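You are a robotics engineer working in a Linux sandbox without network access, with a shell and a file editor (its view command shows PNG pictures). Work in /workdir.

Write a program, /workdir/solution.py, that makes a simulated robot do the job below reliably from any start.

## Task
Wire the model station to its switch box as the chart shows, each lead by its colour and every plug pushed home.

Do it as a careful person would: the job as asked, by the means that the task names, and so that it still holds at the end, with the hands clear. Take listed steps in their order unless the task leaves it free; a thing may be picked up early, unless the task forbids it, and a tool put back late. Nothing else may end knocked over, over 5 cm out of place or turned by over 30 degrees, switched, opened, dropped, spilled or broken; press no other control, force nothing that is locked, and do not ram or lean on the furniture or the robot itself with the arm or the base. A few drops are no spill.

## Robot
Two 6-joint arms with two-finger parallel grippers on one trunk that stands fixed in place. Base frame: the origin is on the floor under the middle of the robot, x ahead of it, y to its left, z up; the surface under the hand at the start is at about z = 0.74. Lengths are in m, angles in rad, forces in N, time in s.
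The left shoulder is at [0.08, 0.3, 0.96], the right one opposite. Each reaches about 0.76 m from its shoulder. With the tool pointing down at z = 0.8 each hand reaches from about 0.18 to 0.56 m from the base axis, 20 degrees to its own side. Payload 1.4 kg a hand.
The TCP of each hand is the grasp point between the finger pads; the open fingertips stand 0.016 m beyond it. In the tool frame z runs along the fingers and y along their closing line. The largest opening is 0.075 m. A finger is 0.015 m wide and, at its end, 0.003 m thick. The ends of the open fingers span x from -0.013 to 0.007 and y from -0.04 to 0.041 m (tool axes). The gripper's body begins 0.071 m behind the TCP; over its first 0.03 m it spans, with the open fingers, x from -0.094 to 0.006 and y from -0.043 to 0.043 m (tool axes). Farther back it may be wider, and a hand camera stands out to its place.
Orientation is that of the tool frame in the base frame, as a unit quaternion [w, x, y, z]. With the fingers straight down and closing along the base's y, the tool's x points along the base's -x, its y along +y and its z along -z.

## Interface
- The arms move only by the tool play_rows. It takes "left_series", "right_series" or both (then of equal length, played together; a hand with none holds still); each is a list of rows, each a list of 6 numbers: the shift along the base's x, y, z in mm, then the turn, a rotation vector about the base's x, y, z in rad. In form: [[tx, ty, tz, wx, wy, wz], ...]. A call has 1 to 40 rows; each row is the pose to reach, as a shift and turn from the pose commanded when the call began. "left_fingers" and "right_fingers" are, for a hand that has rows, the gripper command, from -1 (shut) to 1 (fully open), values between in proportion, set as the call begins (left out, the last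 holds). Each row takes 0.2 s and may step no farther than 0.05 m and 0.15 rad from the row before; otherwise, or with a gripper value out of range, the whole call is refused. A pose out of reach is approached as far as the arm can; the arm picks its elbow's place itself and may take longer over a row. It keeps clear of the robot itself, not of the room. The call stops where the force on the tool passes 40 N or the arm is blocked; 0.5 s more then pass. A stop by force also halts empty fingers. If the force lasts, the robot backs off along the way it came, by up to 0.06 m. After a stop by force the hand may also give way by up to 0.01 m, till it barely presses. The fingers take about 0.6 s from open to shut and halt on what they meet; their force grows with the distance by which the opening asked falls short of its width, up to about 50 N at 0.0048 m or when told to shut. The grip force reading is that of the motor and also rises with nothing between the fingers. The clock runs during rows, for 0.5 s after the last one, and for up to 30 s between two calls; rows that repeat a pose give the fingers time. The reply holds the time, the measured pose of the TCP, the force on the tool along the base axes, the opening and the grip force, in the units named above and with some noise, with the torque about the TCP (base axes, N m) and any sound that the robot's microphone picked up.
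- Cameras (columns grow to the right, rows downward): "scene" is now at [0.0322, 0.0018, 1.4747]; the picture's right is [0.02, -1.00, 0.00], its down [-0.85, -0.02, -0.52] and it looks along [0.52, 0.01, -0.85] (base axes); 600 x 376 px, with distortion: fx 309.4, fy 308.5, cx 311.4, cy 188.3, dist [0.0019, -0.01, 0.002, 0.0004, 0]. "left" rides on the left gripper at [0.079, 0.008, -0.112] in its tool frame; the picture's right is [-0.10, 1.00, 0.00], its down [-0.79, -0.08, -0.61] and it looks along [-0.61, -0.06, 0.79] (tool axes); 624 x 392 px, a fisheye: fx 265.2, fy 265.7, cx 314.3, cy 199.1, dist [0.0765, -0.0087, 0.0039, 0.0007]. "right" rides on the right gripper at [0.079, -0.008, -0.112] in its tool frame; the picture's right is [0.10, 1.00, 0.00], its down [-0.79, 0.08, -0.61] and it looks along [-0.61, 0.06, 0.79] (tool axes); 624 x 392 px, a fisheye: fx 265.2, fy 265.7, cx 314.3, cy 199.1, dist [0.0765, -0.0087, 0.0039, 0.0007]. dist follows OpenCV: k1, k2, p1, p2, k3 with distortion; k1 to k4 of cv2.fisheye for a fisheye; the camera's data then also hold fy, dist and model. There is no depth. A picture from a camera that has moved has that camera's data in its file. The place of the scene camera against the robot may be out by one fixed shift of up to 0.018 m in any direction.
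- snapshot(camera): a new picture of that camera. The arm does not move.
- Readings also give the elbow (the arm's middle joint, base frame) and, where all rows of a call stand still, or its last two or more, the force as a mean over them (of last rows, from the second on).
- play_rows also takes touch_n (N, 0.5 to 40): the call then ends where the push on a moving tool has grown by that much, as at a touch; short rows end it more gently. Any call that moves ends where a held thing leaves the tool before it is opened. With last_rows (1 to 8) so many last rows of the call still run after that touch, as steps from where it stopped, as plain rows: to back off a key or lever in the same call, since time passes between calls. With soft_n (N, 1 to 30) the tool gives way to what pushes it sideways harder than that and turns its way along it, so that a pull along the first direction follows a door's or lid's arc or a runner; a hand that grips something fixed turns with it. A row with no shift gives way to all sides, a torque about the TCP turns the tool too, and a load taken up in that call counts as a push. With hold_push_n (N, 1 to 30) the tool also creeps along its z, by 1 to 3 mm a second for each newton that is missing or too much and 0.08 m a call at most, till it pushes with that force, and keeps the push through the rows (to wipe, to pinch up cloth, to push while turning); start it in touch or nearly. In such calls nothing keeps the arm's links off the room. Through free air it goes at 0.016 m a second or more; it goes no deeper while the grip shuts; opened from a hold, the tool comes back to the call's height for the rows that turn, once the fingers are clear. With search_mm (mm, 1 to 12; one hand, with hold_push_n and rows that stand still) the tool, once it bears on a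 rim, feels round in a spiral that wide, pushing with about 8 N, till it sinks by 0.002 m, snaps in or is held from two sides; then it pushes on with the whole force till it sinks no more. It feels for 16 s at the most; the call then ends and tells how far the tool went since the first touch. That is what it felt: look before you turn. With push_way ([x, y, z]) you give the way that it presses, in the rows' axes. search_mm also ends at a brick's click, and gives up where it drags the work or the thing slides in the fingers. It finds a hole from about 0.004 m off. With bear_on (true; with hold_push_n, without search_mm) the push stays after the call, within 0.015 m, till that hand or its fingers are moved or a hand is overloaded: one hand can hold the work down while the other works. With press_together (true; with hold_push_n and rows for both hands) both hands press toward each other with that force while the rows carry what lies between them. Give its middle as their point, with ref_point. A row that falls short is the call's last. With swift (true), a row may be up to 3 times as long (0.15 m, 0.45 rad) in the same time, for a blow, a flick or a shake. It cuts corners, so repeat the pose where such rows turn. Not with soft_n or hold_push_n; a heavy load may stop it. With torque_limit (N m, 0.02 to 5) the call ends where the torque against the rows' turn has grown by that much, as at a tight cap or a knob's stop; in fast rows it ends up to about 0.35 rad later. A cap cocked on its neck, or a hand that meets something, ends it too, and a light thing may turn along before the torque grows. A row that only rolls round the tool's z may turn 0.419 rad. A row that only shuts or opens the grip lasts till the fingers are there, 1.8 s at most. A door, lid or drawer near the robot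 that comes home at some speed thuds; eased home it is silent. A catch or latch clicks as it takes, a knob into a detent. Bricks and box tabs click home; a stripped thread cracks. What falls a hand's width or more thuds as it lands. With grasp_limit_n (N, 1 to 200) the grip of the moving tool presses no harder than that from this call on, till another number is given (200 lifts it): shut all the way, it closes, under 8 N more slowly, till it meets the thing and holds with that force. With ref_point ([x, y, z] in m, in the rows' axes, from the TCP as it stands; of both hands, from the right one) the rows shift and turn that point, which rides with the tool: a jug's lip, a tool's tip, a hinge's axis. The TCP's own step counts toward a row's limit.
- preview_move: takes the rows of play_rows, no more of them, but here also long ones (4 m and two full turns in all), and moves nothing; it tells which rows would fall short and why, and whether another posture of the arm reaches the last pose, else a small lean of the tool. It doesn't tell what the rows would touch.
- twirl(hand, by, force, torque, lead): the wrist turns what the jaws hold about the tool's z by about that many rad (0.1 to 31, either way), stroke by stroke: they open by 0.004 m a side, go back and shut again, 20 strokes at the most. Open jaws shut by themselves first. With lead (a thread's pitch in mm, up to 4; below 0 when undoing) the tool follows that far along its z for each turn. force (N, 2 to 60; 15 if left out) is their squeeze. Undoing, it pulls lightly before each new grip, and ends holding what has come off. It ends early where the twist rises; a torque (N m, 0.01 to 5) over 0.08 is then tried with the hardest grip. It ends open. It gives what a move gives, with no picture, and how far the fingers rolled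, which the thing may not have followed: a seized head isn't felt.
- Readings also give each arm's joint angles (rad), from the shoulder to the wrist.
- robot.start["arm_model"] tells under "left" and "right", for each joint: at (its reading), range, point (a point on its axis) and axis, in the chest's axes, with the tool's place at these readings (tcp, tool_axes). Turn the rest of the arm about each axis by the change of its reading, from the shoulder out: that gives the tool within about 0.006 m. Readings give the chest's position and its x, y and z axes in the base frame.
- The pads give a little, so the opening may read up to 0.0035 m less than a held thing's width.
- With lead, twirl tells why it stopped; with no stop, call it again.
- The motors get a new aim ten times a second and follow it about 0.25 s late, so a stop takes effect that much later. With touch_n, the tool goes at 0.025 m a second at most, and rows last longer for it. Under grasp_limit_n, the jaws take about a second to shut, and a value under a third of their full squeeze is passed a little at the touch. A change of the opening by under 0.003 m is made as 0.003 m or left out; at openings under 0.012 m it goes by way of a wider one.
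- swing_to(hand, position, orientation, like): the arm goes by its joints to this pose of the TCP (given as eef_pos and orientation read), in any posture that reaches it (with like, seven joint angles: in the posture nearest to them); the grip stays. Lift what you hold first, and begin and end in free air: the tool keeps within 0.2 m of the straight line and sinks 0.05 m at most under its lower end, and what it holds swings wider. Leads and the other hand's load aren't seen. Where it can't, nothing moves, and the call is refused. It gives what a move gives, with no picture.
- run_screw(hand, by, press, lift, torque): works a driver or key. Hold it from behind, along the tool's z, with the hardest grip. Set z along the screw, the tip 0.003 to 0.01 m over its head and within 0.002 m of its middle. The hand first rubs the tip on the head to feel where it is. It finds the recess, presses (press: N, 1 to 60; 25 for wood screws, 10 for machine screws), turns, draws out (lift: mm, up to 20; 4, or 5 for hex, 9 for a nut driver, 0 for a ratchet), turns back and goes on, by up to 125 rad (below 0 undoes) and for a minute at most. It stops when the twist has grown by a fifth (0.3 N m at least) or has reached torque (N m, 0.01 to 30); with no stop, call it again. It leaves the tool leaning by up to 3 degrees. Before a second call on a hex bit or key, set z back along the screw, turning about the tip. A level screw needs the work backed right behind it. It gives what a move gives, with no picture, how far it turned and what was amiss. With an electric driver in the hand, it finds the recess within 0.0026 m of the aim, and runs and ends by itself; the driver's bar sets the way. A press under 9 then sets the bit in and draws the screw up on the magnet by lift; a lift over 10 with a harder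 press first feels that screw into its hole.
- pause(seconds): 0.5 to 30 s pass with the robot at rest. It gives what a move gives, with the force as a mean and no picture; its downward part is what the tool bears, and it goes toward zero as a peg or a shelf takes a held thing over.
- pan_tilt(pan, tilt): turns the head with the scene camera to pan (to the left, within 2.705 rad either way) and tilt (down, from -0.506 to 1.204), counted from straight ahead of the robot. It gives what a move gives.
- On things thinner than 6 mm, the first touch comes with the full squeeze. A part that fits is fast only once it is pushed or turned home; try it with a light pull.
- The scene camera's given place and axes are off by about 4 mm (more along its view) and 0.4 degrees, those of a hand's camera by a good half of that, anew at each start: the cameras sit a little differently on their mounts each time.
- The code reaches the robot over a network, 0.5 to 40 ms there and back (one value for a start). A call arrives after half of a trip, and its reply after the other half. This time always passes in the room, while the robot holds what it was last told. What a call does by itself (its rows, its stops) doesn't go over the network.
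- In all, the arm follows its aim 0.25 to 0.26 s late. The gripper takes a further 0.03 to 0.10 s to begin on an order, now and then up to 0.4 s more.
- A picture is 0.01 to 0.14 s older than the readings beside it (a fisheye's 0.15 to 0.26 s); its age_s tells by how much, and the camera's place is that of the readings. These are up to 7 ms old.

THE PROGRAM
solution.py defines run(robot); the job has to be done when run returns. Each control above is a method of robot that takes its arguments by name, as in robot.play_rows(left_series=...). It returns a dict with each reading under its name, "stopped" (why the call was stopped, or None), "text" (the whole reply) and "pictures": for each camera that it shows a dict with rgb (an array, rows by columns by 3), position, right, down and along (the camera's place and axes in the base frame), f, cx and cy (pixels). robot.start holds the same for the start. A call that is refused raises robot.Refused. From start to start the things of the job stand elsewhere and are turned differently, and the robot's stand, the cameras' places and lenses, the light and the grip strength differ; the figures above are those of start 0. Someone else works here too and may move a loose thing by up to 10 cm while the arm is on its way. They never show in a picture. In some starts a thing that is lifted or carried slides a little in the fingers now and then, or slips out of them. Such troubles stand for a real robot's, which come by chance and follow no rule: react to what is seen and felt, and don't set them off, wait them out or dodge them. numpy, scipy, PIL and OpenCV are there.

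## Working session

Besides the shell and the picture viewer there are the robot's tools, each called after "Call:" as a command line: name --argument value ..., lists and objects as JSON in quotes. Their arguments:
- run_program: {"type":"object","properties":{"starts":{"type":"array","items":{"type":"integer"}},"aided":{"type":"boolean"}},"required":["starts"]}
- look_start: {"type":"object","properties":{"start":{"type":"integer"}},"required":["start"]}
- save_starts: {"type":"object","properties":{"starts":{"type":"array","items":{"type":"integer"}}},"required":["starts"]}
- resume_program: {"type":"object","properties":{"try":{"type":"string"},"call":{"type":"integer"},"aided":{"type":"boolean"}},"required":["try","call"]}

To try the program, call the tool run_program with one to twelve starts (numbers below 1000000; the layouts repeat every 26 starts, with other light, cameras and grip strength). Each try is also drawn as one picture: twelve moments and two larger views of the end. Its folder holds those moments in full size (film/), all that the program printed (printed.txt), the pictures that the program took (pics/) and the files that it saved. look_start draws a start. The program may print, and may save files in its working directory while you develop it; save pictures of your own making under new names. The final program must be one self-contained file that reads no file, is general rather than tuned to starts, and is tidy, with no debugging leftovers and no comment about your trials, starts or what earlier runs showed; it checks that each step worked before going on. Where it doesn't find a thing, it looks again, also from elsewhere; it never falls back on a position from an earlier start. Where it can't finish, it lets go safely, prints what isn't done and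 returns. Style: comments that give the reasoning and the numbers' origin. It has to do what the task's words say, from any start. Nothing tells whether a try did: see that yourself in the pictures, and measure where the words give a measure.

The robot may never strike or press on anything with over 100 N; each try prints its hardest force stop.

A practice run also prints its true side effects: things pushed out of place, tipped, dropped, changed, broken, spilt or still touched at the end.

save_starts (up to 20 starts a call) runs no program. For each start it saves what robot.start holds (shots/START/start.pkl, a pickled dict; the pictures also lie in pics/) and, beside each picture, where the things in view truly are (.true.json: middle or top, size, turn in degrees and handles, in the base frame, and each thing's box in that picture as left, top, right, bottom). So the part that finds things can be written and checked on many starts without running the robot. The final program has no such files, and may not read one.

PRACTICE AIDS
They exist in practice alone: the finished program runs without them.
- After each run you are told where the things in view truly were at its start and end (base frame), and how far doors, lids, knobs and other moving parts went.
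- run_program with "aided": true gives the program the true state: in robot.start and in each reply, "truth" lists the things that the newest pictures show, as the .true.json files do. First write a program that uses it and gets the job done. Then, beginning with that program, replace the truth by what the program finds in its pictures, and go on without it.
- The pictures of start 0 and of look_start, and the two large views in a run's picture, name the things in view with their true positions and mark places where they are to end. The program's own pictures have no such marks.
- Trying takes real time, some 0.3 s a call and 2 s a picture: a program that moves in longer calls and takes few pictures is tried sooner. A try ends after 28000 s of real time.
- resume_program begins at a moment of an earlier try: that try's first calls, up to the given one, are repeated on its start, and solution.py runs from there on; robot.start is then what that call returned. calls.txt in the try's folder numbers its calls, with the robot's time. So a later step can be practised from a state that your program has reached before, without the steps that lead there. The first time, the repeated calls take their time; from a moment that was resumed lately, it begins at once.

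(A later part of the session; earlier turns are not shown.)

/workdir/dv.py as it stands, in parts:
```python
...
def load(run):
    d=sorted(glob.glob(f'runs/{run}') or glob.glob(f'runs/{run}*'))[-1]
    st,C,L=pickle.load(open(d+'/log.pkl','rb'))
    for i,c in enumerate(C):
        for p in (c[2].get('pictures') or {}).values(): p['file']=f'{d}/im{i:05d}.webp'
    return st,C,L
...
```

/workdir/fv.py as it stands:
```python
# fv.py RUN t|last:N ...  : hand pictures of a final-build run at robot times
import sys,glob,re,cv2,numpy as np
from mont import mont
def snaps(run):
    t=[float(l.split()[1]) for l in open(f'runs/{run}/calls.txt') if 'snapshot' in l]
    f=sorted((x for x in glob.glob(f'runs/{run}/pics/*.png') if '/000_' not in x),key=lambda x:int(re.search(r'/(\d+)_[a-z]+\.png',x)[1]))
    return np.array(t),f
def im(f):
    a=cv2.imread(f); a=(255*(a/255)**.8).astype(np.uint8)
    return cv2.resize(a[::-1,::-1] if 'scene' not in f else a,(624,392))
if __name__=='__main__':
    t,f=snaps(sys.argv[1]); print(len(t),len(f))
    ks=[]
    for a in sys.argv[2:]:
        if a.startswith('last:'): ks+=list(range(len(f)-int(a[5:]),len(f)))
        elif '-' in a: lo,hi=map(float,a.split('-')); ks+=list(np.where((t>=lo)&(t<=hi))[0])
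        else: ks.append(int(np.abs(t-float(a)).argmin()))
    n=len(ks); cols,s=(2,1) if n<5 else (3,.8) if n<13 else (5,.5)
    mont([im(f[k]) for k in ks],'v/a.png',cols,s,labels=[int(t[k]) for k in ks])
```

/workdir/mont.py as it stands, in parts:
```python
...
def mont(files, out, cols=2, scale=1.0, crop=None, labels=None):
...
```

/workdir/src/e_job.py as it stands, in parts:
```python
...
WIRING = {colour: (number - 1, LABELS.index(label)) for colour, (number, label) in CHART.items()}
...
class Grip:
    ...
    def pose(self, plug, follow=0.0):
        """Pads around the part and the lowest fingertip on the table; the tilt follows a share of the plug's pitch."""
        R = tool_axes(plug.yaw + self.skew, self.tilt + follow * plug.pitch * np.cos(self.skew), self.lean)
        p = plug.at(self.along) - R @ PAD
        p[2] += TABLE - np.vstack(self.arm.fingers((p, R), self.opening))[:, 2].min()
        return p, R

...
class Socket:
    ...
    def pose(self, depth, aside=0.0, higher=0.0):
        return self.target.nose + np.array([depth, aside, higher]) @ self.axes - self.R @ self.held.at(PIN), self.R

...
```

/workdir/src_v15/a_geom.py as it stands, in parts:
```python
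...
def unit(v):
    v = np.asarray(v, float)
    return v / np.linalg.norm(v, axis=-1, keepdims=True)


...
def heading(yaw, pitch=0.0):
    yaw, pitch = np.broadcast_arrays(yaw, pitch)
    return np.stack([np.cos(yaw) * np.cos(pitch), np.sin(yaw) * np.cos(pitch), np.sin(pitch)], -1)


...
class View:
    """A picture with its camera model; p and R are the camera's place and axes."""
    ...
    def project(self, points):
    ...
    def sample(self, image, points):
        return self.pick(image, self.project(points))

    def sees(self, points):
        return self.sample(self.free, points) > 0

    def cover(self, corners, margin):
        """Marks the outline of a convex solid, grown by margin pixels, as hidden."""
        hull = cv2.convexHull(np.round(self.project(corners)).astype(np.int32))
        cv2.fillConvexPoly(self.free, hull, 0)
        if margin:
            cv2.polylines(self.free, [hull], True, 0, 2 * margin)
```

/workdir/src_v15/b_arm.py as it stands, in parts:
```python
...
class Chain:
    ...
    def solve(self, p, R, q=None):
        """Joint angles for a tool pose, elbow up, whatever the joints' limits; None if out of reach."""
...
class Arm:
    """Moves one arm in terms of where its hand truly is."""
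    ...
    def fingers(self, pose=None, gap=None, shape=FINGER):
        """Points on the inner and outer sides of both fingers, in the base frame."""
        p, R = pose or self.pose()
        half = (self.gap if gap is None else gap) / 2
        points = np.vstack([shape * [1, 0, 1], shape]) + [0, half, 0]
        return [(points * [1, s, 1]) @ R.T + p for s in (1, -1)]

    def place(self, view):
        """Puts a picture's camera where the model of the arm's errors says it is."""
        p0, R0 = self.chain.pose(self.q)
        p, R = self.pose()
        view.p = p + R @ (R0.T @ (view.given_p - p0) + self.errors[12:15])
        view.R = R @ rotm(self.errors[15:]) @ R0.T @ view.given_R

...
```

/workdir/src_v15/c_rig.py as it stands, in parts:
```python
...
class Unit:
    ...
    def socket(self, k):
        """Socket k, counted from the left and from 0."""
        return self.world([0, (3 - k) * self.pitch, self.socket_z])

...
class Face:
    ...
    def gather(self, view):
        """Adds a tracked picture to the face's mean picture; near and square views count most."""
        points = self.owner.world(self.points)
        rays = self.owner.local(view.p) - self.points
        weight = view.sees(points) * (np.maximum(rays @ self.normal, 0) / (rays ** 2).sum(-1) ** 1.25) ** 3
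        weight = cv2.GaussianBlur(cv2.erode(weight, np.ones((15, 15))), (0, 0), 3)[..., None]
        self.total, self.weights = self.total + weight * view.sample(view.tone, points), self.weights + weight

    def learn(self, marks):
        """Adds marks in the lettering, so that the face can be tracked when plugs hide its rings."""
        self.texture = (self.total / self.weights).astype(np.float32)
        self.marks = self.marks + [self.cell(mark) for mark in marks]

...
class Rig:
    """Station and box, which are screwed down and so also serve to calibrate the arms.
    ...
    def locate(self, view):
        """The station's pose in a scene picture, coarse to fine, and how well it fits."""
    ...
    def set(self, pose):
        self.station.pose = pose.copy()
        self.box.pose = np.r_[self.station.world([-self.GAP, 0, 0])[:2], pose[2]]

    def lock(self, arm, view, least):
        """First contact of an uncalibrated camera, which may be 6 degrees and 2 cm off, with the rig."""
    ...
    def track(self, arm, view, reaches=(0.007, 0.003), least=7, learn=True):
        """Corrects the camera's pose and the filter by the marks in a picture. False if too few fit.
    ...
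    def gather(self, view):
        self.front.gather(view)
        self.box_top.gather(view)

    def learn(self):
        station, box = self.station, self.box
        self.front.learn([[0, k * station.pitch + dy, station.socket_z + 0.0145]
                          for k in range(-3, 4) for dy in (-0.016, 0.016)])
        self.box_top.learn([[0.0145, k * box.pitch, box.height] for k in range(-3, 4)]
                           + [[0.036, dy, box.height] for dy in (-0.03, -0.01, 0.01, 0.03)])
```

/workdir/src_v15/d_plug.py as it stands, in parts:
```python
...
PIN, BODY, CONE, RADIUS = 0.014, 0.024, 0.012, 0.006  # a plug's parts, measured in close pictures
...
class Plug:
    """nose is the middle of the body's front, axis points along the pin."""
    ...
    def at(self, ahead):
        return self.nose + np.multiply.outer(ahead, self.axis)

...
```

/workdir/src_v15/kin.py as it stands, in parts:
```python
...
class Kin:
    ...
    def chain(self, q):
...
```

View /workdir/v/b.png

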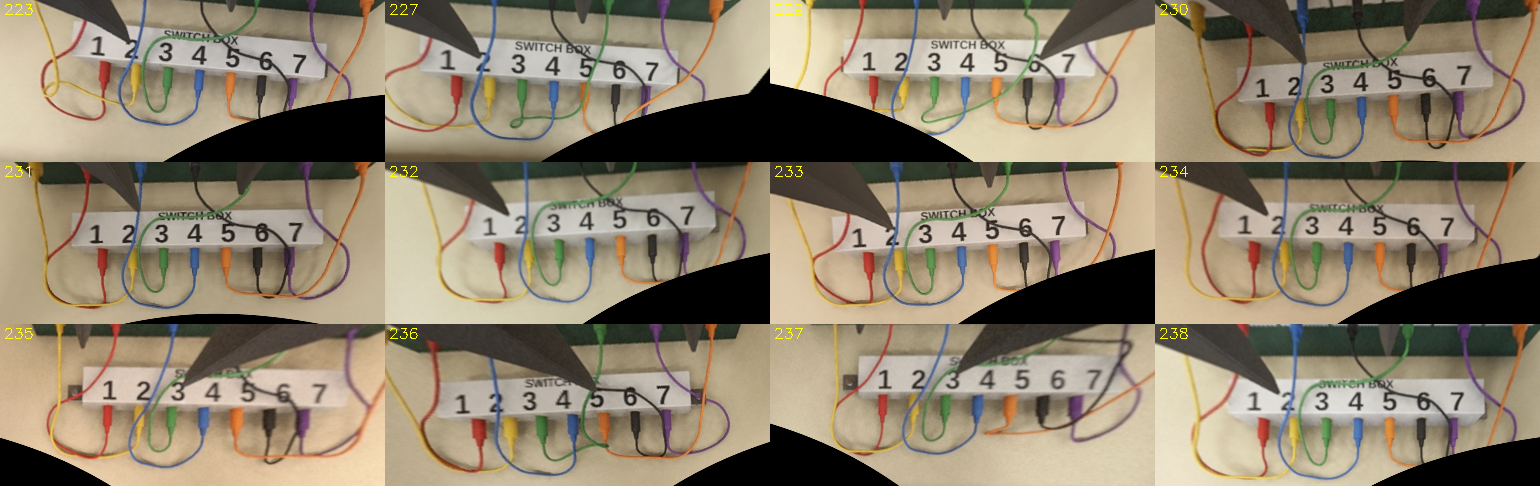

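View /workdir/v/a.png

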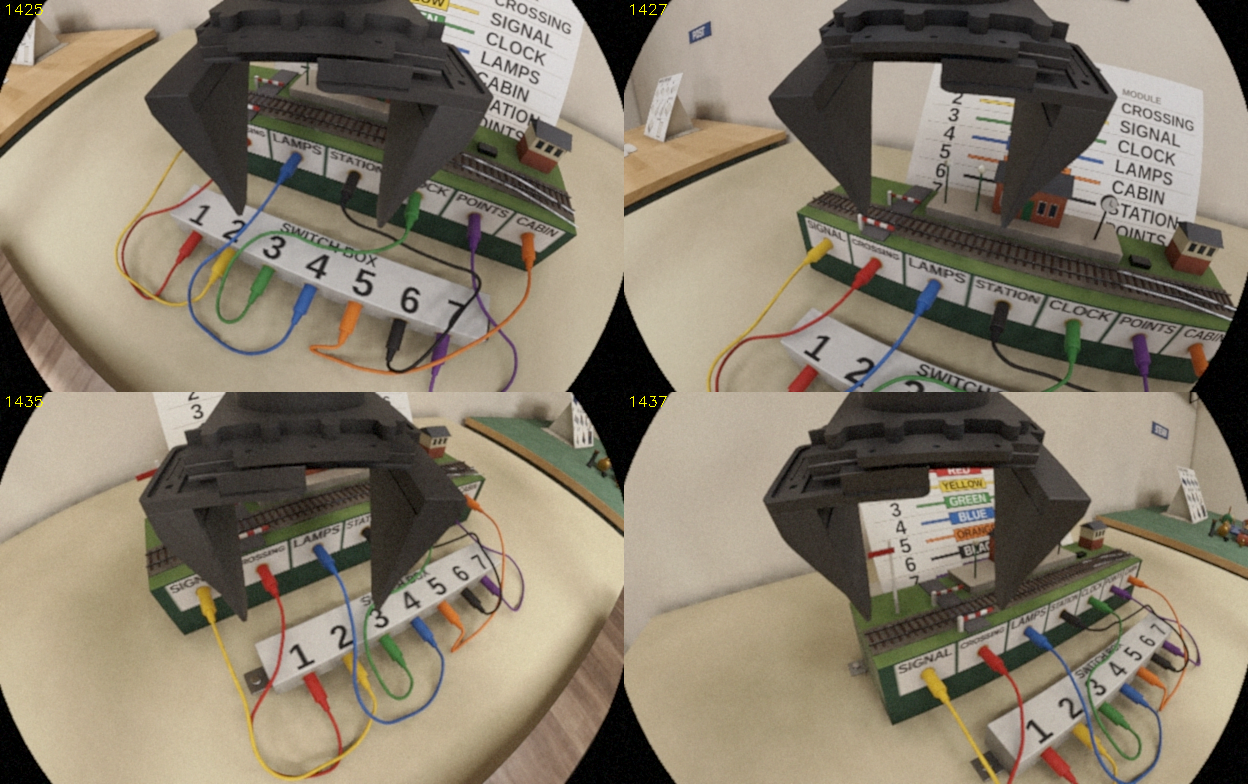

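```bash
cd /workdir && cat fr.py; cat fz.py
```

```text
# offline replay of the tracking for a final-build run (needs shots/START/start.pkl)
from dv import *
from fv import snaps
def replay_final(run,until=1e9,show=None):
    st=pickle.load(open(f'shots/{run.split("start")[1]}/start.pkl','rb'))
    class R_: start=st
    arms=[Arm(R_,'left'),Arm(R_,'right')]; rig=Rig(arms)
    mount={}
    for a in arms:
        v=View(st['pictures'][a.side]); p,R=a.chain.pose(a.q); mount[a.side]=(R.T@(v.p-p),R.T@v.R)
    t,f=snaps(run)
    L=[l.split() for l in open(f'runs/{run}/calls.txt')]; idx=[i for i,l in enumerate(L) if l[3]=='snapshot']
    good={'left':0,'right':0}; learned=False; out=[]
    for k,x in enumerate(f):
        if t[k]>until: break
        d=json.load(open(x[:-3]+'json')); d['rgb']=cv2.imread(x)[...,::-1]; v=View(d)
        side=x.split('_')[-1][:-4]
        if side=='scene': rig.set(rig.locate(v)[0]); continue
        a=arms[side=='right']; mp,mR=mount[side]; R=v.R@mR.T; q=a.chain.solve(v.p-R@mp,R)
        if q is None: continue
        a.q=q; d6=lambda j: 0<j<len(idx) and idx[j]-idx[j-1]==6
        touch=d6(k) and d6(k+1); a.gap=0.011 if d6(k) or d6(k+1) else 0.028 if v.p[2]<0.93 or not learned else 0.075
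        a.place(v)
        for fg in a.fingers(): v.cover(fg,2)
        v.free[int(.74*392):,125:499]=0
        before=a.pose()[0]; rest=a.rest; v.p0,v.R0=v.p,v.R
        ok=(rig.track(a,v,learn=not touch) if good[side] else rig.lock(a,v,17))
        v.ok,v.t,v.arm,v.state=ok,t[k],a,rig.state; out.append(v)
        if show and show[0]<=t[k]<=show[1]: print(int(t[k]),side,'T'*touch,ok,getattr(v,'fit',None),np.round((a.pose()[0]-before)*1000,1),np.round(a.pose()[0],4),np.round(rig.box.pose,4))
        if touch: a.rest=rest
        if ok and not learned:
            good[side]+=1; rig.gather(v)
            if good['right']==6: rig.learn(); learned=True
    return rig,out
if __name__=='__main__':
    replay_final(sys.argv[1],float(sys.argv[3]),(float(sys.argv[2]),float(sys.argv[3])))
# fz.py RUN x y z times... : zoom on a point
import json
from fv import *
exec(open('src/a_geom.py').read())
t,f=snaps(sys.argv[1]); P=np.array(sys.argv[2:5],float); ims=[];labs=[]
ks=[]
for a in sys.argv[5:]:
    ks+=list(range(len(f)-int(a[5:]),len(f))) if a.startswith('last') else [int(np.abs(t-float(a)).argmin())]
for k in ks:
    a=cv2.imread(f[k]); d=json.load(open(f[k][:-3]+'json')); d['rgb']=a
    u,v=View(d).project(P)
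    c=cv2.getRectSubPix(a,(130,100),(float(np.clip(u,0,620)),float(np.clip(v,0,390))))[::-1,::-1]
    ims.append(cv2.resize((255*(c/255)**.7).astype(np.uint8),None,fx=3,fy=3,interpolation=cv2.INTER_CUBIC)); labs.append(int(t[k]))
mont(ims,'v/b.png',4,1,labels=labs)
```

Call:
save_starts --starts '[227,229,230,231,232,233,234,235,236,237,238]'

```text
shots/227: start.pkl, pics/000_scene.true.json, pics/000_right.true.json, pics/000_left.true.json
shots/229: start.pkl, pics/000_scene.true.json, pics/000_right.true.json, pics/000_left.true.json
shots/230: start.pkl, pics/000_scene.true.json, pics/000_right.true.json, pics/000_left.true.json
shots/231: start.pkl, pics/000_scene.true.json, pics/000_right.true.json, pics/000_left.true.json
shots/232: start.pkl, pics/000_scene.true.json, pics/000_right.true.json, pics/000_left.true.json
shots/233: start.pkl, pics/000_scene.true.json, pics/000_right.true.json, pics/000_left.true.json
shots/234: start.pkl, pics/000_scene.true.json, pics/000_right.true.json, pics/000_left.true.json
shots/235: start.pkl, pics/000_scene.true.json, pics/000_right.true.json, pics/000_left.true.json
shots/236: start.pkl, pics/000_scene.true.json, pics/000_right.true.json, pics/000_left.true.json
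shots/237: start.pkl, pics/000_scene.true.json, pics/000_right.true.json, pics/000_left.true.json
shots/238: start.pkl, pics/000_scene.true.json, pics/000_right.true.json, pics/000_left.true.json
```

```bash
cd /workdir && cat > t151.py <<'EOF'
# black/purple plugs at the end, rectified side-on; cyan ticks = face and rear of the body when home
from fr import *
import re
def last_views(run,n=10):
    st=pickle.load(open(f'shots/{run.split("start")[1]}/start.pkl','rb'))
    class R_: start=st
    arms=[Arm(R_,'left'),Arm(R_,'right')]; rig=Rig(arms); mount={}
    for a in arms:
        v=View(st['pictures'][a.side]); p,R=a.chain.pose(a.q); mount[a.side]=(R.T@(v.p-p),R.T@v.R)
    t,f=snaps(run); good={'left':0,'right':0}; learned=False; out=[]
    for k,x in enumerate(f):
        if learned and k<len(f)-n: continue
        d=json.load(open(x[:-3]+'json')); d['rgb']=cv2.imread(x)[...,::-1]; v=View(d); side=x.split('_')[-1][:-4]
        if side=='scene': rig.set(rig.locate(v)[0]); continue
        a=arms[side=='right']; mp,mR=mount[side]; R=v.R@mR.T; q=a.chain.solve(v.p-R@mp,R)
        if q is None or learned and v.p[2]<0.9: continue
        a.q=q; a.gap=0.075 if learned else 0.028; a.place(v)
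        for fg in a.fingers(): v.cover(fg,2)
        v.free[int(.74*392):,125:499]=0
        ok=(rig.track(a,v) if good[side] else rig.lock(a,v,17 if k<8 else 12))
        if learned and ok: out.append(v)
        if ok and not learned:
            good[side]+=1; rig.gather(v)
            if good['right']==6: rig.learn(); learned=True
    return rig,out
ims=[];labs=[]
for d in sorted(glob.glob(f'runs/{sys.argv[1]}_start*')):
    run=d.split('/')[1]; rig,vs=last_views(run); row=[]
    for c,e in (('black',0),('purple',0),('black',1),('purple',1)):
        o=rig.station if e else rig.box; h=Plug(o.socket(WIRING[c][e]),heading(o.pose[2]))
        ok=[v for v in vs if v.sees(h.at(np.linspace(-.04,.004,8))).all()] or vs
        v=max(ok,key=lambda v:np.linalg.norm(v.project(h.nose)-v.project(h.at(-BODY))))
        s=unit(np.cross(v.p-h.middle,h.axis))
        P=h.at(np.arange(0.012,-0.045,-0.0003))[:,None]+np.arange(0.018,-0.018,-0.0003)[:,None]*s
        im=np.ascontiguousarray((255*(v.sample(v.rgb.astype(np.float32),P)[...,::-1]/255).clip(0,1)**.65).astype(np.uint8))
        for x in (0,-BODY):
            r=int(round((0.012-x)/0.0003)); im[r,:34]=im[r,-34:]=(255,255,0)
        row.append(im)
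    ims.append(np.hstack(row)); labs.append(run[9:])
mont(ims,'v/a.png',3,1,labels=labs)
EOF
time python t151.py 045
```

```text
real	1m10.406s
user	1m10.234s
sys	0m0.452s
```

View /workdir/v/a.png

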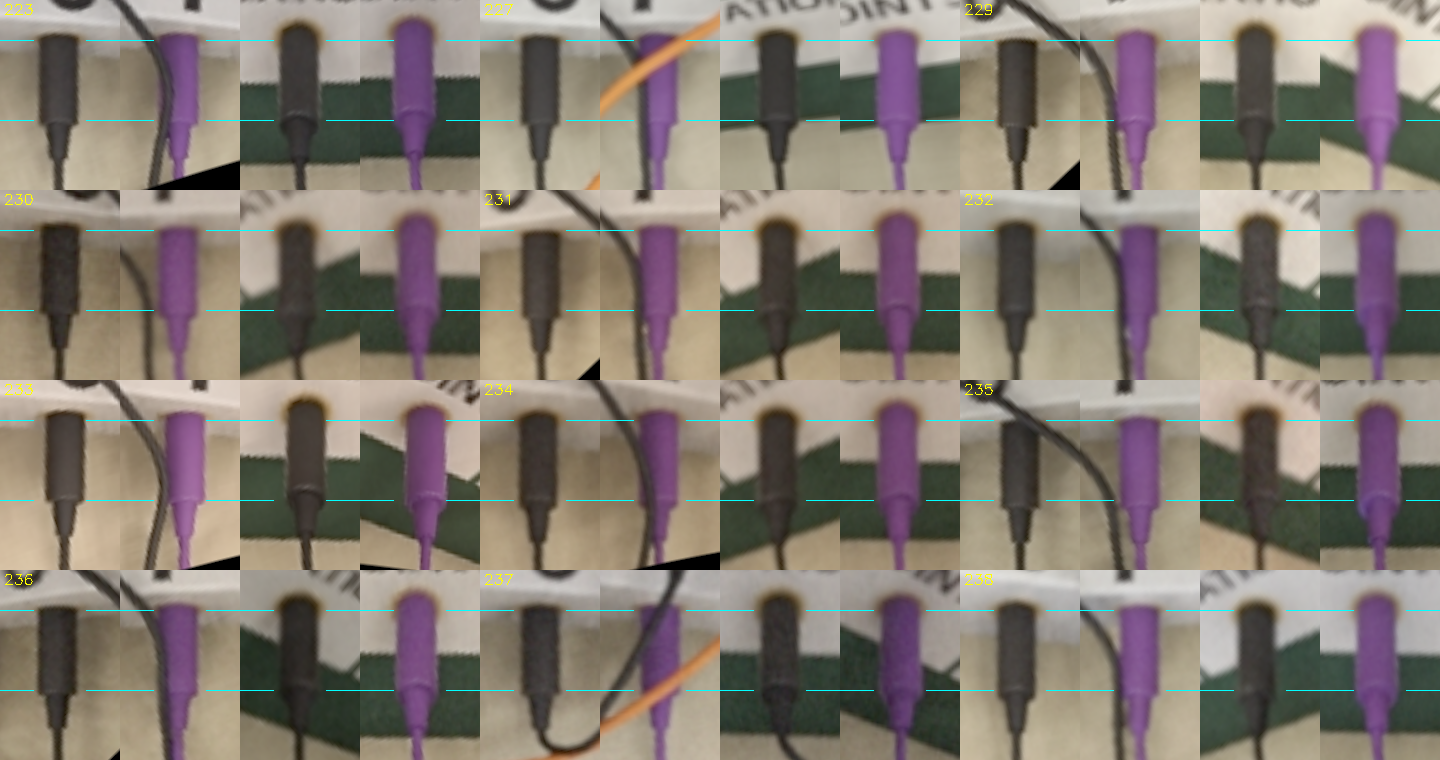

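Call:
run_program --starts '[239,240,241,242,243,244,245,246,247,248,250,252]'

```text
start 239: the program ran to its end; ended at 1208 s after 920 calls; force stops 2, the hardest at 40 N; side effects: none; picture: runs/047_start239/film.png
truly, at the start (base frame, m): red lead middle [0.271, 0.421, 0.743]; red plug middle [0.268, 0.329, 0.746], turned -175.0 degrees; red plug middle [0.308, 0.336, 0.746], turned 15.0 degrees; yellow lead middle [0.324, 0.351, 0.744]; yellow plug middle [0.303, 0.263, 0.746], turned -1.0 degrees; yellow plug middle [0.343, 0.261, 0.746], turned 154.0 degrees; green lead middle [0.411, 0.451, 0.743]; green plug middle [0.434, 0.362, 0.746], turned -160.0 degrees; green plug middle [0.469, 0.38, 0.746], turned -160.0 degrees; blue lead middle [0.563, 0.463, 0.743]; blue plug middle [0.548, 0.372, 0.746], turned 7.0 degrees; blue plug middle [0.588, 0.375, 0.746], turned 32.0 degrees; orange lead middle [0.261, -0.231, 0.743]; orange plug middle [0.266, -0.139, 0.746], turned -8.0 degrees; orange plug middle [0.304, -0.15, 0.746], turned -8.0 degrees; black lead middle [0.422, -0.35, 0.743]
truly, at the end (base frame, m): red lead middle [0.354, 0.213, 0.767]; red plug middle [0.359, 0.176, 0.758], turned -97.0 degrees; red plug middle [0.464, 0.174, 0.798], turned 92.0 degrees; yellow lead middle [0.343, 0.214, 0.775]; yellow plug middle [0.464, 0.236, 0.798], turned 89.0 degrees; yellow plug middle [0.359, 0.134, 0.758], turned 93.0 degrees; green lead middle [0.375, 0.073, 0.777]; green plug middle [0.359, 0.092, 0.758], turned 92.0 degrees; green plug middle [0.464, -0.012, 0.798], turned 86.0 degrees; blue lead middle [0.341, 0.108, 0.763]; blue plug middle [0.359, 0.05, 0.758], turned 91.0 degrees; blue plug middle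 [0.464, 0.112, 0.798], turned -88.0 degrees; orange lead middle [0.345, -0.078, 0.767]; orange plug middle [0.464, -0.136, 0.798], turned 91.0 degrees; orange plug middle [0.359, 0.008, 0.758], turned -84.0 degrees; black lead middle [0.365, -0.026, 0.771]
All plugs are home.

start 240: the program ran to its end; ended at 1160 s after 875 calls; force stops 0; side effects: none; picture: runs/047_start240/film.png
truly, at the start (base frame, m): red lead middle [0.227, 0.361, 0.743]; red plug middle [0.241, 0.269, 0.746], turned -166.0 degrees; red plug middle [0.278, 0.284, 0.746], turned 26.0 degrees; yellow lead middle [0.284, 0.27, 0.745]; yellow plug middle [0.241, 0.19, 0.746], turned -15.0 degrees; yellow plug middle [0.279, 0.178, 0.746], turned -6.0 degrees; green lead middle [0.383, 0.319, 0.743]; green plug middle [0.34, 0.238, 0.746], turned 158.0 degrees; green plug middle [0.379, 0.227, 0.746], turned 159.0 degrees; blue lead middle [0.5, 0.334, 0.743]; blue plug middle [0.486, 0.243, 0.746], turned 8.0 degrees; blue plug middle [0.526, 0.245, 0.746], turned 32.0 degrees; orange lead middle [0.295, -0.299, 0.743]; orange plug middle [0.228, -0.272, 0.746], turned 30.0 degrees; orange plug middle [0.255, -0.193, 0.746], turned -159.0 degrees; black lead middle [0.35, -0.427, 0.743]
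truly, at the end (base frame, m): red lead middle [0.349, 0.109, 0.763]; red plug middle [0.359, 0.076, 0.758], turned 90.0 degrees; red plug middle [0.464, 0.074, 0.798], turned 94.0 degrees; yellow lead middle [0.344, 0.115, 0.772]; yellow plug middle [0.464, 0.136, 0.798], turned 89.0 degrees; yellow plug middle [0.359, 0.034, 0.758], turned -92.0 degrees; green lead middle [0.35, -0.078, 0.777]; green plug middle [0.359, -0.008, 0.758], turned 92.0 degrees; green plug middle [0.464, -0.112, 0.798], turned 91.0 degrees; blue lead middle [0.34, 0.007, 0.775]; blue plug middle [0.464, 0.012, 0.798], turned 90.0 degrees; blue plug middle [0.359, -0.05, 0.758], turned 70.0 degrees; orange lead middle [0.345, -0.181, 0.778]; orange plug middle [0.464, -0.236, 0.798], turned 90.0 degrees; orange plug middle [0.359, -0.092, 0.758], turned 89.0 degrees; black lead middle [0.367, -0.125, 0.773]
All plugs are home.

start 241: the program ran to its end; ended at 1148 s after 869 calls; force stops 0; side effects: none; picture: runs/047_start241/film.png
truly, at the start (base frame, m): red lead middle [0.366, 0.429, 0.743]; red plug middle [0.313, 0.353, 0.746], turned 151.0 degrees; red plug middle [0.351, 0.338, 0.746], turned -16.0 degrees; yellow lead middle [0.299, 0.31, 0.745]; yellow plug middle [0.335, 0.228, 0.746], turned 31.0 degrees; yellow plug middle [0.369, 0.248, 0.746], turned -158.0 degrees; green lead middle [0.443, 0.41, 0.743]; green plug middle [0.478, 0.325, 0.746], turned -152.0 degrees; green plug middle [0.511, 0.348, 0.746], turned -151.0 degrees; blue lead middle [0.644, 0.388, 0.743]; blue plug middle [0.597, 0.308, 0.746], turned -14.0 degrees; blue plug middle [0.635, 0.296, 0.746], turned 10.0 degrees; orange lead middle [0.282, -0.281, 0.743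]; orange plug middle [0.275, -0.189, 0.746], turned 0.0 degrees; orange plug middle [0.314, -0.195, 0.746], turned 0.0 degrees; black lead middle [0.435, -0.34, 0.743]
truly, at the end (base frame, m): red lead middle [0.41, 0.17, 0.763]; red plug middle [0.409, 0.126, 0.758], turned 104.0 degrees; red plug middle [0.514, 0.124, 0.798], turned 90.0 degrees; yellow lead middle [0.389, 0.158, 0.765]; yellow plug middle [0.409, 0.084, 0.758], turned 91.0 degrees; yellow plug middle [0.514, 0.186, 0.798], turned 90.0 degrees; green lead middle [0.424, 0.022, 0.776]; green plug middle [0.409, 0.042, 0.758], turned 91.0 degrees; green plug middle [0.514, -0.062, 0.798], turned 94.0 degrees; blue lead middle [0.389, 0.051, 0.782]; blue plug middle [0.514, 0.062, 0.798], turned 90.0 degrees; blue plug middle [0.409, 0.0, 0.758], turned 90.0 degrees; orange lead middle [0.395, -0.135, 0.767]; orange plug middle [0.409, -0.042, 0.758], turned 89.0 degrees; orange plug middle [0.514, -0.186, 0.798], turned 100.0 degrees; black lead middle [0.415, -0.075, 0.771]
blue plug in switch box socket 4: the plug lies out of this grip's reach
All plugs are home.

start 242: the program ran to its end; ended at 1379 s after 1007 calls; force stops 0; side effects: none; picture: runs/047_start242/film.png
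truly, at the start (base frame, m): red lead middle [0.2, 0.232, 0.743]; red plug middle [0.195, 0.14, 0.746], turned -177.0 degrees; red plug middle [0.235, 0.146, 0.746], turned 15.0 degrees; yellow lead middle [0.243, 0.305, 0.743]; yellow plug middle [0.242, 0.213, 0.746], turned 16.0 degrees; yellow plug middle [0.281, 0.221, 0.746], turned 174.0 degrees; green lead middle [0.366, 0.272, 0.743]; green plug middle [0.321, 0.191, 0.746], turned 157.0 degrees; green plug middle [0.36, 0.18, 0.746], turned 157.0 degrees; blue lead middle [0.515, 0.352, 0.743]; blue plug middle [0.496, 0.262, 0.746], turned 5.0 degrees; blue plug middle [0.536, 0.262, 0.746], turned 29.0 degrees; orange lead middle [0.195, -0.408, 0.743]; orange plug middle [0.177, -0.318, 0.746], turned 6.0 degrees; orange plug middle [0.217, -0.319, 0.746], turned 6.0 degrees; black lead middle [0.312, -0.469, 0.743]
truly, at the end (base frame, m): red lead middle [0.348, 0.093, 0.78]; red plug middle [0.414, 0.074, 0.798], turned 90.0 degrees; red plug middle [0.309, 0.076, 0.758], turned -101.0 degrees; yellow lead middle [0.292, 0.11, 0.768]; yellow plug middle [0.414, 0.136, 0.798], turned 89.0 degrees; yellow plug middle [0.309, 0.034, 0.758], turned 175.0 degrees; green lead middle [0.297, -0.078, 0.777]; green plug middle [0.309, -0.008, 0.758], turned -102.0 degrees; green plug middle [0.414, -0.112, 0.798], turned 93.0 degrees; blue lead middle [0.289, 0.006, 0.775]; blue plug middle [0.414, 0.012, 0.798], turned 90.0 degrees; blue plug middle [0.309, -0.05, 0.758], turned -91.0 degrees; orange lead middle [0.294, -0.178, 0.777]; orange plug middle [0.414, -0.236, 0.798], turned 90.0 degrees; orange plug middle [0.309, -0.092, 0.758], turned -81.0 degrees; black lead middle [0.314, -0.125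, 0.772]
red plug in switch box socket 1: the arm was stopped
red plug in station socket CROSSING: the cord is caught
All plugs are home.

start 243: the program ran to its end; ended at 1401 s after 1027 calls; force stops 0; side effects: none; picture: runs/047_start243/film.png
truly, at the start (base frame, m): red lead middle [0.34, 0.455, 0.743]; red plug middle [0.286, 0.381, 0.746], turned 150.0 degrees; red plug middle [0.322, 0.364, 0.746], turned -18.0 degrees; yellow lead middle [0.278, 0.347, 0.743]; yellow plug middle [0.23, 0.268, 0.746], turned -15.0 degrees; yellow plug middle [0.268, 0.256, 0.746], turned 143.0 degrees; green lead middle [0.447, 0.328, 0.743]; green plug middle [0.408, 0.245, 0.746], turned 161.0 degrees; green plug middle [0.447, 0.236, 0.746], turned 161.0 degrees; blue lead middle [0.643, 0.406, 0.743]; blue plug middle [0.588, 0.332, 0.746], turned -20.0 degrees; blue plug middle [0.624, 0.316, 0.746], turned 4.0 degrees; orange lead middle [0.273, -0.296, 0.743]; orange plug middle [0.266, -0.205, 0.746], turned 0.0 degrees; orange plug middle [0.305, -0.21, 0.746], turned 0.0 degrees; black lead middle [0.363, -0.423, 0.743]
truly, at the end (base frame, m): red lead middle [0.366, 0.134, 0.779]; red plug middle [0.359, 0.126, 0.758], turned 90.0 degrees; red plug middle [0.464, 0.124, 0.798], turned -90.0 degrees; yellow lead middle [0.342, 0.159, 0.773]; yellow plug middle [0.464, 0.186, 0.798], turned 88.0 degrees; yellow plug middle [0.359, 0.084, 0.758], turned 92.0 degrees; green lead middle [0.376, 0.023, 0.777]; green plug middle [0.359, 0.042, 0.758], turned 92.0 degrees; green plug middle [0.464, -0.062, 0.798], turned 93.0 degrees; blue lead middle [0.342, 0.061, 0.763]; blue plug middle [0.359, 0.0, 0.758], turned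 90.0 degrees; blue plug middle [0.464, 0.062, 0.798], turned 84.0 degrees; orange lead middle [0.344, -0.132, 0.778]; orange plug middle [0.464, -0.186, 0.798], turned 90.0 degrees; orange plug middle [0.359, -0.042, 0.758], turned -88.0 degrees; black lead middle [0.364, -0.075, 0.77]
All plugs are home.

start 244: the program ran to its end; ended at 1111 s after 840 calls; force stops 0; side effects: none; picture: runs/047_start244/film.png
truly, at the start (base frame, m): red lead middle [0.3, 0.518, 0.743]; red plug middle [0.283, 0.427, 0.746], turned 176.0 degrees; red plug middle [0.323, 0.428, 0.746], turned 8.0 degrees; yellow lead middle [0.457, 0.514, 0.743]; yellow plug middle [0.402, 0.44, 0.746], turned -20.0 degrees; yellow plug middle [0.438, 0.424, 0.746], turned 137.0 degrees; green lead middle [0.533, 0.493, 0.743]; green plug middle [0.488, 0.413, 0.746], turned 156.0 degrees; green plug middle [0.526, 0.402, 0.746], turned 157.0 degrees; blue lead middle [0.686, 0.496, 0.743]; blue plug middle [0.672, 0.405, 0.746], turned 7.0 degrees; blue plug middle [0.711, 0.407, 0.746], turned 32.0 degrees; orange lead middle [0.419, -0.385, 0.743]; orange plug middle [0.397, -0.296, 0.746], turned 3.0 degrees; orange plug middle [0.438, -0.295, 0.746], turned -145.0 degrees; black lead middle [0.437, -0.306, 0.747]
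truly, at the end (base frame, m): red lead middle [0.404, 0.261, 0.764]; red plug middle [0.409, 0.226, 0.758], turned -97.0 degrees; red plug middle [0.514, 0.224, 0.798], turned 91.0 degrees; yellow lead middle [0.392, 0.262, 0.765]; yellow plug middle [0.409, 0.184, 0.758], turned -91.0 degrees; yellow plug middle [0.514, 0.286, 0.798], turned 91.0 degrees; green lead middle [0.425, 0.122, 0.776]; green plug middle [0.409, 0.142, 0.758], turned 91.0 degrees; green plug middle [0.514, 0.038, 0.798], turned 91.0 degrees; blue lead middle [0.39, 0.158, 0.765]; blue plug middle [0.409, 0.1, 0.758], turned 90.0 degrees; blue plug middle [0.514, 0.162, 0.798], turned 99.0 degrees; orange lead middle [0.395, -0.035, 0.765]; orange plug middle [0.408, 0.058, 0.758], turned 89.0 degrees; orange plug middle [0.514, -0.086, 0.798], turned 94.0 degrees; black lead middle [0.43, 0.018, 0.777]
All plugs are home.

start 245: the program ran to its end; ended at 1183 s after 883 calls; force stops 0; side effects: none; picture: runs/047_start245/film.png
truly, at the start (base frame, m): red lead middle [0.382, 0.308, 0.743]; red plug middle [0.386, 0.216, 0.746], turned -171.0 degrees; red plug middle [0.424, 0.226, 0.746], turned 21.0 degrees; yellow lead middle [0.416, 0.441, 0.743]; yellow plug middle [0.405, 0.349, 0.746], turned 10.0 degrees; yellow plug middle [0.444, 0.353, 0.746], turned 167.0 degrees; green lead middle [0.504, 0.35, 0.743]; green plug middle [0.477, 0.262, 0.746], turned 169.0 degrees; green plug middle [0.517, 0.259, 0.746], turned 169.0 degrees; blue lead middle [0.626, 0.408, 0.743]; blue plug middle [0.563, 0.341, 0.746], turned -27.0 degrees; blue plug middle [0.597, 0.32, 0.746], turned -3.0 degrees; orange lead middle [0.291, -0.408, 0.743]; orange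 plug middle [0.315, -0.32, 0.746], turned -19.0 degrees; orange plug middle [0.351, -0.339, 0.746], turned -18.0 degrees; black lead middle [0.358, -0.316, 0.743]
truly, at the end (base frame, m): red lead middle [0.402, 0.158, 0.783]; red plug middle [0.409, 0.126, 0.758], turned 96.0 degrees; red plug middle [0.514, 0.124, 0.798], turned 102.0 degrees; yellow lead middle [0.388, 0.154, 0.777]; yellow plug middle [0.409, 0.084, 0.758], turned 93.0 degrees; yellow plug middle [0.514, 0.186, 0.798], turned 97.0 degrees; green lead middle [0.426, 0.023, 0.777]; green plug middle [0.409, 0.042, 0.758], turned -96.0 degrees; green plug middle [0.514, -0.062, 0.798], turned 95.0 degrees; blue lead middle [0.393, 0.064, 0.765]; blue plug middle [0.409, 0.0, 0.758], turned 138.0 degrees; blue plug middle [0.514, 0.062, 0.798], turned 82.0 degrees; orange lead middle [0.394, -0.134, 0.767]; orange plug middle [0.409, -0.042, 0.758], turned 89.0 degrees; orange plug middle [0.514, -0.186, 0.798], turned 85.0 degrees; black lead middle [0.414, -0.074, 0.77]
All plugs are home.

start 246: the program ran to its end; ended at 1515 s after 1163 calls; force stops 0; side effects: none; picture: runs/047_start246/film.png
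truly, at the start (base frame, m): red lead middle [0.267, 0.261, 0.744]; red plug middle [0.225, 0.177, 0.746], turned 171.0 degrees; red plug middle [0.265, 0.171, 0.746], turned 0.0 degrees; yellow lead middle [0.29, 0.359, 0.743]; yellow plug middle [0.244, 0.279, 0.746], turned -11.0 degrees; yellow plug middle [0.282, 0.267, 0.746], turned 142.0 degrees; green lead middle [0.412, 0.338, 0.743]; green plug middle [0.354, 0.266, 0.746], turned 147.0 degrees; green plug middle [0.39, 0.249, 0.746], turned 148.0 degrees; blue lead middle [0.513, 0.394, 0.743]; blue plug middle [0.538, 0.305, 0.746], turned 32.0 degrees; blue plug middle [0.574, 0.324, 0.746], turned 57.0 degrees; orange lead middle [0.402, -0.313, 0.743]; orange plug middle [0.382, -0.223, 0.746], turned 9.0 degrees; orange plug middle [0.422, -0.223, 0.746], turned 10.0 degrees; black lead middle [0.333, -0.292, 0.743]
truly, at the end (base frame, m): red lead middle [0.354, 0.163, 0.763]; red plug middle [0.359, 0.126, 0.758], turned -90.0 degrees; red plug middle [0.464, 0.124, 0.798], turned 93.0 degrees; yellow lead middle [0.342, 0.161, 0.771]; yellow plug middle [0.464, 0.186, 0.798], turned 89.0 degrees; yellow plug middle [0.359, 0.084, 0.758], turned 109.0 degrees; green lead middle [0.367, 0.02, 0.774]; green plug middle [0.359, 0.042, 0.758], turned -91.0 degrees; green plug middle [0.464, -0.062, 0.798], turned 92.0 degrees; blue lead middle [0.342, 0.06, 0.763]; blue plug middle [0.359, 0.0, 0.758], turned 90.0 degrees; blue plug middle [0.464, 0.062, 0.798], turned 84.0 degrees; orange lead middle [0.344, -0.134, 0.767]; orange plug middle [0.359, -0.042, 0.758], turned -89.0 degrees; orange plug middle [0.464, -0.186, 0.798], turned 91.0 degrees; black lead middle [0.358, -0.07, 0.769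]
green plug in switch box socket 3: the pin does not find the hole
All plugs are home.

start 247: the program ran to its end; ended at 1117 s after 838 calls; force stops 0; side effects: none; picture: runs/047_start247/film.png
truly, at the start (base frame, m): red lead middle [0.356, 0.362, 0.749]; red plug middle [0.299, 0.292, 0.746], turned 146.0 degrees; red plug middle [0.333, 0.272, 0.746], turned 147.0 degrees; yellow lead middle [0.317, 0.452, 0.743]; yellow plug middle [0.354, 0.367, 0.746], turned 39.0 degrees; yellow plug middle [0.386, 0.391, 0.746], turned 137.0 degrees; green lead middle [0.439, 0.461, 0.743]; green plug middle [0.463, 0.372, 0.746], turned -159.0 degrees; green plug middle [0.498, 0.391, 0.746], turned -159.0 degrees; blue lead middle [0.696, 0.478, 0.743]; blue plug middle [0.675, 0.388, 0.746], turned 3.0 degrees; blue plug middle [0.715, 0.387, 0.746], turned 27.0 degrees; orange lead middle [0.27, -0.224, 0.743]; orange plug middle [0.292, -0.135, 0.746], turned -25.0 degrees; orange plug middle [0.328, -0.153, 0.746], turned -22.0 degrees; black lead middle [0.414, -0.303, 0.743]
truly, at the end (base frame, m): red lead middle [0.395, 0.254, 0.764]; red plug middle [0.409, 0.226, 0.758], turned 95.0 degrees; red plug middle [0.514, 0.224, 0.798], turned 94.0 degrees; yellow lead middle [0.389, 0.258, 0.769]; yellow plug middle [0.409, 0.184, 0.758], turned 91.0 degrees; yellow plug middle [0.514, 0.286, 0.798], turned 106.0 degrees; green lead middle [0.424, 0.123, 0.776]; green plug middle [0.409, 0.142, 0.758], turned 92.0 degrees; green plug middle [0.514, 0.038, 0.798], turned -72.0 degrees; blue lead middle [0.39, 0.158, 0.764]; blue plug middle [0.409, 0.1, 0.758], turned 90.0 degrees; blue plug middle [0.514, 0.162,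 0.798], turned -103.0 degrees; orange lead middle [0.395, -0.035, 0.766]; orange plug middle [0.409, 0.058, 0.758], turned -87.0 degrees; orange plug middle [0.514, -0.086, 0.798], turned 90.0 degrees; black lead middle [0.414, 0.026, 0.77]
All plugs are home.

start 248: the program ran to its end; ended at 1278 s after 939 calls; force stops 1, the hardest at 40 N; side effects: none; picture: runs/047_start248/film.png
truly, at the start (base frame, m): red lead middle [0.227, 0.232, 0.743]; red plug middle [0.229, 0.14, 0.746], turned -173.0 degrees; red plug middle [0.268, 0.149, 0.746], turned 19.0 degrees; yellow lead middle [0.318, 0.203, 0.743]; yellow plug middle [0.354, 0.118, 0.746], turned 40.0 degrees; yellow plug middle [0.387, 0.141, 0.746], turned -164.0 degrees; green lead middle [0.481, 0.307, 0.743]; green plug middle [0.443, 0.223, 0.746], turned 161.0 degrees; green plug middle [0.482, 0.215, 0.746], turned 162.0 degrees; blue lead middle [0.606, 0.318, 0.743]; blue plug middle [0.557, 0.24, 0.746], turned -16.0 degrees; blue plug middle [0.594, 0.226, 0.746], turned 8.0 degrees; orange lead middle [0.223, -0.37, 0.743]; orange plug middle [0.228, -0.279, 0.746], turned -11.0 degrees; orange plug middle [0.266, -0.289, 0.746], turned -5.0 degrees; black lead middle [0.473, -0.413, 0.743]
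truly, at the end (base frame, m): red lead middle [0.345, 0.055, 0.767]; red plug middle [0.359, 0.026, 0.758], turned 96.0 degrees; red plug middle [0.464, 0.024, 0.798], turned 109.0 degrees; yellow lead middle [0.338, 0.057, 0.77]; yellow plug middle [0.359, -0.016, 0.758], turned 95.0 degrees; yellow plug middle [0.464, 0.086, 0.798], turned 94.0 degrees; green lead middle [0.376, -0.078, 0.776]; green plug middle [0.359, -0.058, 0.758], turned -97.0 degrees; green plug middle [0.464, -0.162, 0.798], turned 92.0 degrees; blue lead middle [0.341, -0.042, 0.765]; blue plug middle [0.359, -0.1, 0.758], turned -91.0 degrees; blue plug middle [0.464, -0.038, 0.798], turned -81.0 degrees; orange lead middle [0.345, -0.235, 0.777]; orange plug middle [0.463, -0.286, 0.798], turned -92.0 degrees; orange plug middle [0.359, -0.142, 0.758], turned -84.0 degrees; black lead middle [0.376, -0.184, 0.775]
All plugs are home.

start 250: the program ran to its end; ended at 1461 s after 1000 calls; force stops 1, the hardest at 40 N; side effects: none; picture: runs/047_start250/film.png
truly, at the start (base frame, m): red lead middle [0.195, 0.453, 0.743]; red plug middle [0.192, 0.361, 0.746], turned -175.0 degrees; red plug middle [0.232, 0.368, 0.746], turned 17.0 degrees; yellow lead middle [0.28, 0.39, 0.743]; yellow plug middle [0.297, 0.3, 0.746], turned 27.0 degrees; yellow plug middle [0.333, 0.315, 0.746], turned -176.0 degrees; green lead middle [0.4, 0.435, 0.743]; green plug middle [0.375, 0.347, 0.746], turned 170.0 degrees; green plug middle [0.415, 0.344, 0.746], turned 170.0 degrees; blue lead middle [0.528, 0.468, 0.743]; blue plug middle [0.545, 0.378, 0.746], turned 27.0 degrees; blue plug middle [0.581, 0.393, 0.746], turned 51.0 degrees; orange lead middle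 [0.226, -0.243, 0.743]; orange plug middle [0.203, -0.154, 0.746], turned 10.0 degrees; orange plug middle [0.243, -0.153, 0.746], turned 10.0 degrees; black lead middle [0.313, -0.382, 0.743]
truly, at the end (base frame, m): red lead middle [0.304, 0.204, 0.785]; red plug middle [0.414, 0.174, 0.798], turned -90.0 degrees; red plug middle [0.309, 0.176, 0.758], turned 98.0 degrees; yellow lead middle [0.289, 0.21, 0.77]; yellow plug middle [0.309, 0.134, 0.758], turned 91.0 degrees; yellow plug middle [0.414, 0.236, 0.798], turned 92.0 degrees; green lead middle [0.318, 0.068, 0.788]; green plug middle [0.309, 0.092, 0.758], turned 91.0 degrees; green plug middle [0.414, -0.012, 0.798], turned 100.0 degrees; blue lead middle [0.29, 0.109, 0.766]; blue plug middle [0.309, 0.05, 0.758], turned 97.0 degrees; blue plug middle [0.414, 0.112, 0.798], turned 88.0 degrees; orange lead middle [0.3, -0.062, 0.773]; orange plug middle [0.414, -0.136, 0.798], turned 90.0 degrees; orange plug middle [0.309, 0.008, 0.758], turned 73.0 degrees; black lead middle [0.314, -0.025, 0.772]
green plug in station socket CLOCK: the arm was stopped
blue plug in switch box socket 4: the plug lies out of this grip's reach
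All plugs are home.

start 252: the program ran to its end; ended at 1237 s after 942 calls; force stops 0; side effects: none; picture: runs/047_start252/film.png
truly, at the start (base frame, m): red lead middle [0.296, 0.158, 0.743]; red plug middle [0.269, 0.069, 0.746], turned 169.0 degrees; red plug middle [0.309, 0.066, 0.746], turned 1.0 degrees; yellow lead middle [0.374, 0.224, 0.743]; yellow plug middle [0.347, 0.135, 0.746], turned 0.0 degrees; yellow plug middle [0.387, 0.132, 0.746], turned 157.0 degrees; green lead middle [0.496, 0.159, 0.743]; green plug middle [0.43, 0.096, 0.746], turned 139.0 degrees; green plug middle [0.463, 0.074, 0.746], turned 140.0 degrees; blue lead middle [0.643, 0.216, 0.743]; blue plug middle [0.629, 0.124, 0.746], turned 7.0 degrees; blue plug middle [0.669, 0.127, 0.746], turned 32.0 degrees; orange lead middle [0.317, -0.465, 0.743]; orange plug middle [0.294, -0.376, 0.746], turned 10.0 degrees; orange plug middle [0.335, -0.374, 0.746], turned 12.0 degrees; black lead middle [0.332, -0.53, 0.744]
truly, at the end (base frame, m): red lead middle [0.354, 0.012, 0.764]; red plug middle [0.359, -0.024, 0.758], turned -138.0 degrees; red plug middle [0.464, -0.026, 0.798], turned 96.0 degrees; yellow lead middle [0.344, 0.012, 0.761]; yellow plug middle [0.359, -0.066, 0.758], turned 95.0 degrees; yellow plug middle [0.464, 0.036, 0.798], turned 97.0 degrees; green lead middle [0.366, -0.133, 0.791]; green plug middle [0.359, -0.108, 0.758], turned 92.0 degrees; green plug middle [0.464, -0.212, 0.798], turned 94.0 degrees; blue lead middle [0.34, -0.093, 0.764]; blue plug middle [0.359, -0.15, 0.758], turned 90.0 degrees; blue plug middle [0.464, -0.088, 0.798], turned 93.0 degrees; orange lead middle [0.35, -0.276, 0.768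]; orange plug middle [0.359, -0.192, 0.758], turned -89.0 degrees; orange plug middle [0.464, -0.336, 0.798], turned 92.0 degrees; black lead middle [0.363, -0.225, 0.771]
green plug in station socket CLOCK: the fingers do not hold the plug by its body (0.0 m)
green plug in station socket CLOCK: the plug is not where it was
All plugs are home.
```

Call:
save_starts --starts '[239,240,241,242,243,244,245,246,247,248,250,252]'

```text
shots/239: start.pkl, pics/000_scene.true.json, pics/000_right.true.json, pics/000_left.true.json
shots/240: start.pkl, pics/000_scene.true.json, pics/000_right.true.json, pics/000_left.true.json
shots/241: start.pkl, pics/000_scene.true.json, pics/000_right.true.json, pics/000_left.true.json
shots/242: start.pkl, pics/000_scene.true.json, pics/000_right.true.json, pics/000_left.true.json
shots/243: start.pkl, pics/000_scene.true.json, pics/000_right.true.json, pics/000_left.true.json
shots/244: start.pkl, pics/000_scene.true.json, pics/000_right.true.json, pics/000_left.true.json
shots/245: start.pkl, pics/000_scene.true.json, pics/000_right.true.json, pics/000_left.true.json
shots/246: start.pkl, pics/000_scene.true.json, pics/000_right.true.json, pics/000_left.true.json
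shots/247: start.pkl, pics/000_scene.true.json, pics/000_right.true.json, pics/000_left.true.json
shots/248: start.pkl, pics/000_scene.true.json, pics/000_right.true.json, pics/000_left.true.json
shots/250: start.pkl, pics/000_scene.true.json, pics/000_right.true.json, pics/000_left.true.json
shots/252: start.pkl, pics/000_scene.true.json, pics/000_right.true.json, pics/000_left.true.json
```

```bash
cd /workdir; python t151.py 047; cp v/a.png v/c.png; python fz.py 047_start244 0.414 0.058 0.758 last:8; cp v/b.png v/d.png;  python fz.py 047_start248 0.47 -0.286 0.798 last:8; cat fh.py
```

```text
# fh.py RUN:t ... : the three insertion pictures ending at time t, zoomed on the fingers
from fv import *
ims=[];labs=[]
for a in sys.argv[1:]:
    run,tt=a.split(':'); run=run.replace('_','_start'); t,f=snaps(run); k=int(np.abs(t-float(tt)).argmin())
    for j in (k-1,k):
        c=im(f[j])[130:270,235:385]
        ims.append(cv2.resize((255*(c/255)**.75).astype(np.uint8),None,fx=2.6,fy=2.6,interpolation=cv2.INTER_CUBIC)); labs.append(f'{run[9:]}:{int(t[j])}')
mont(ims,'v/b.png',4,1,labels=labs)
```

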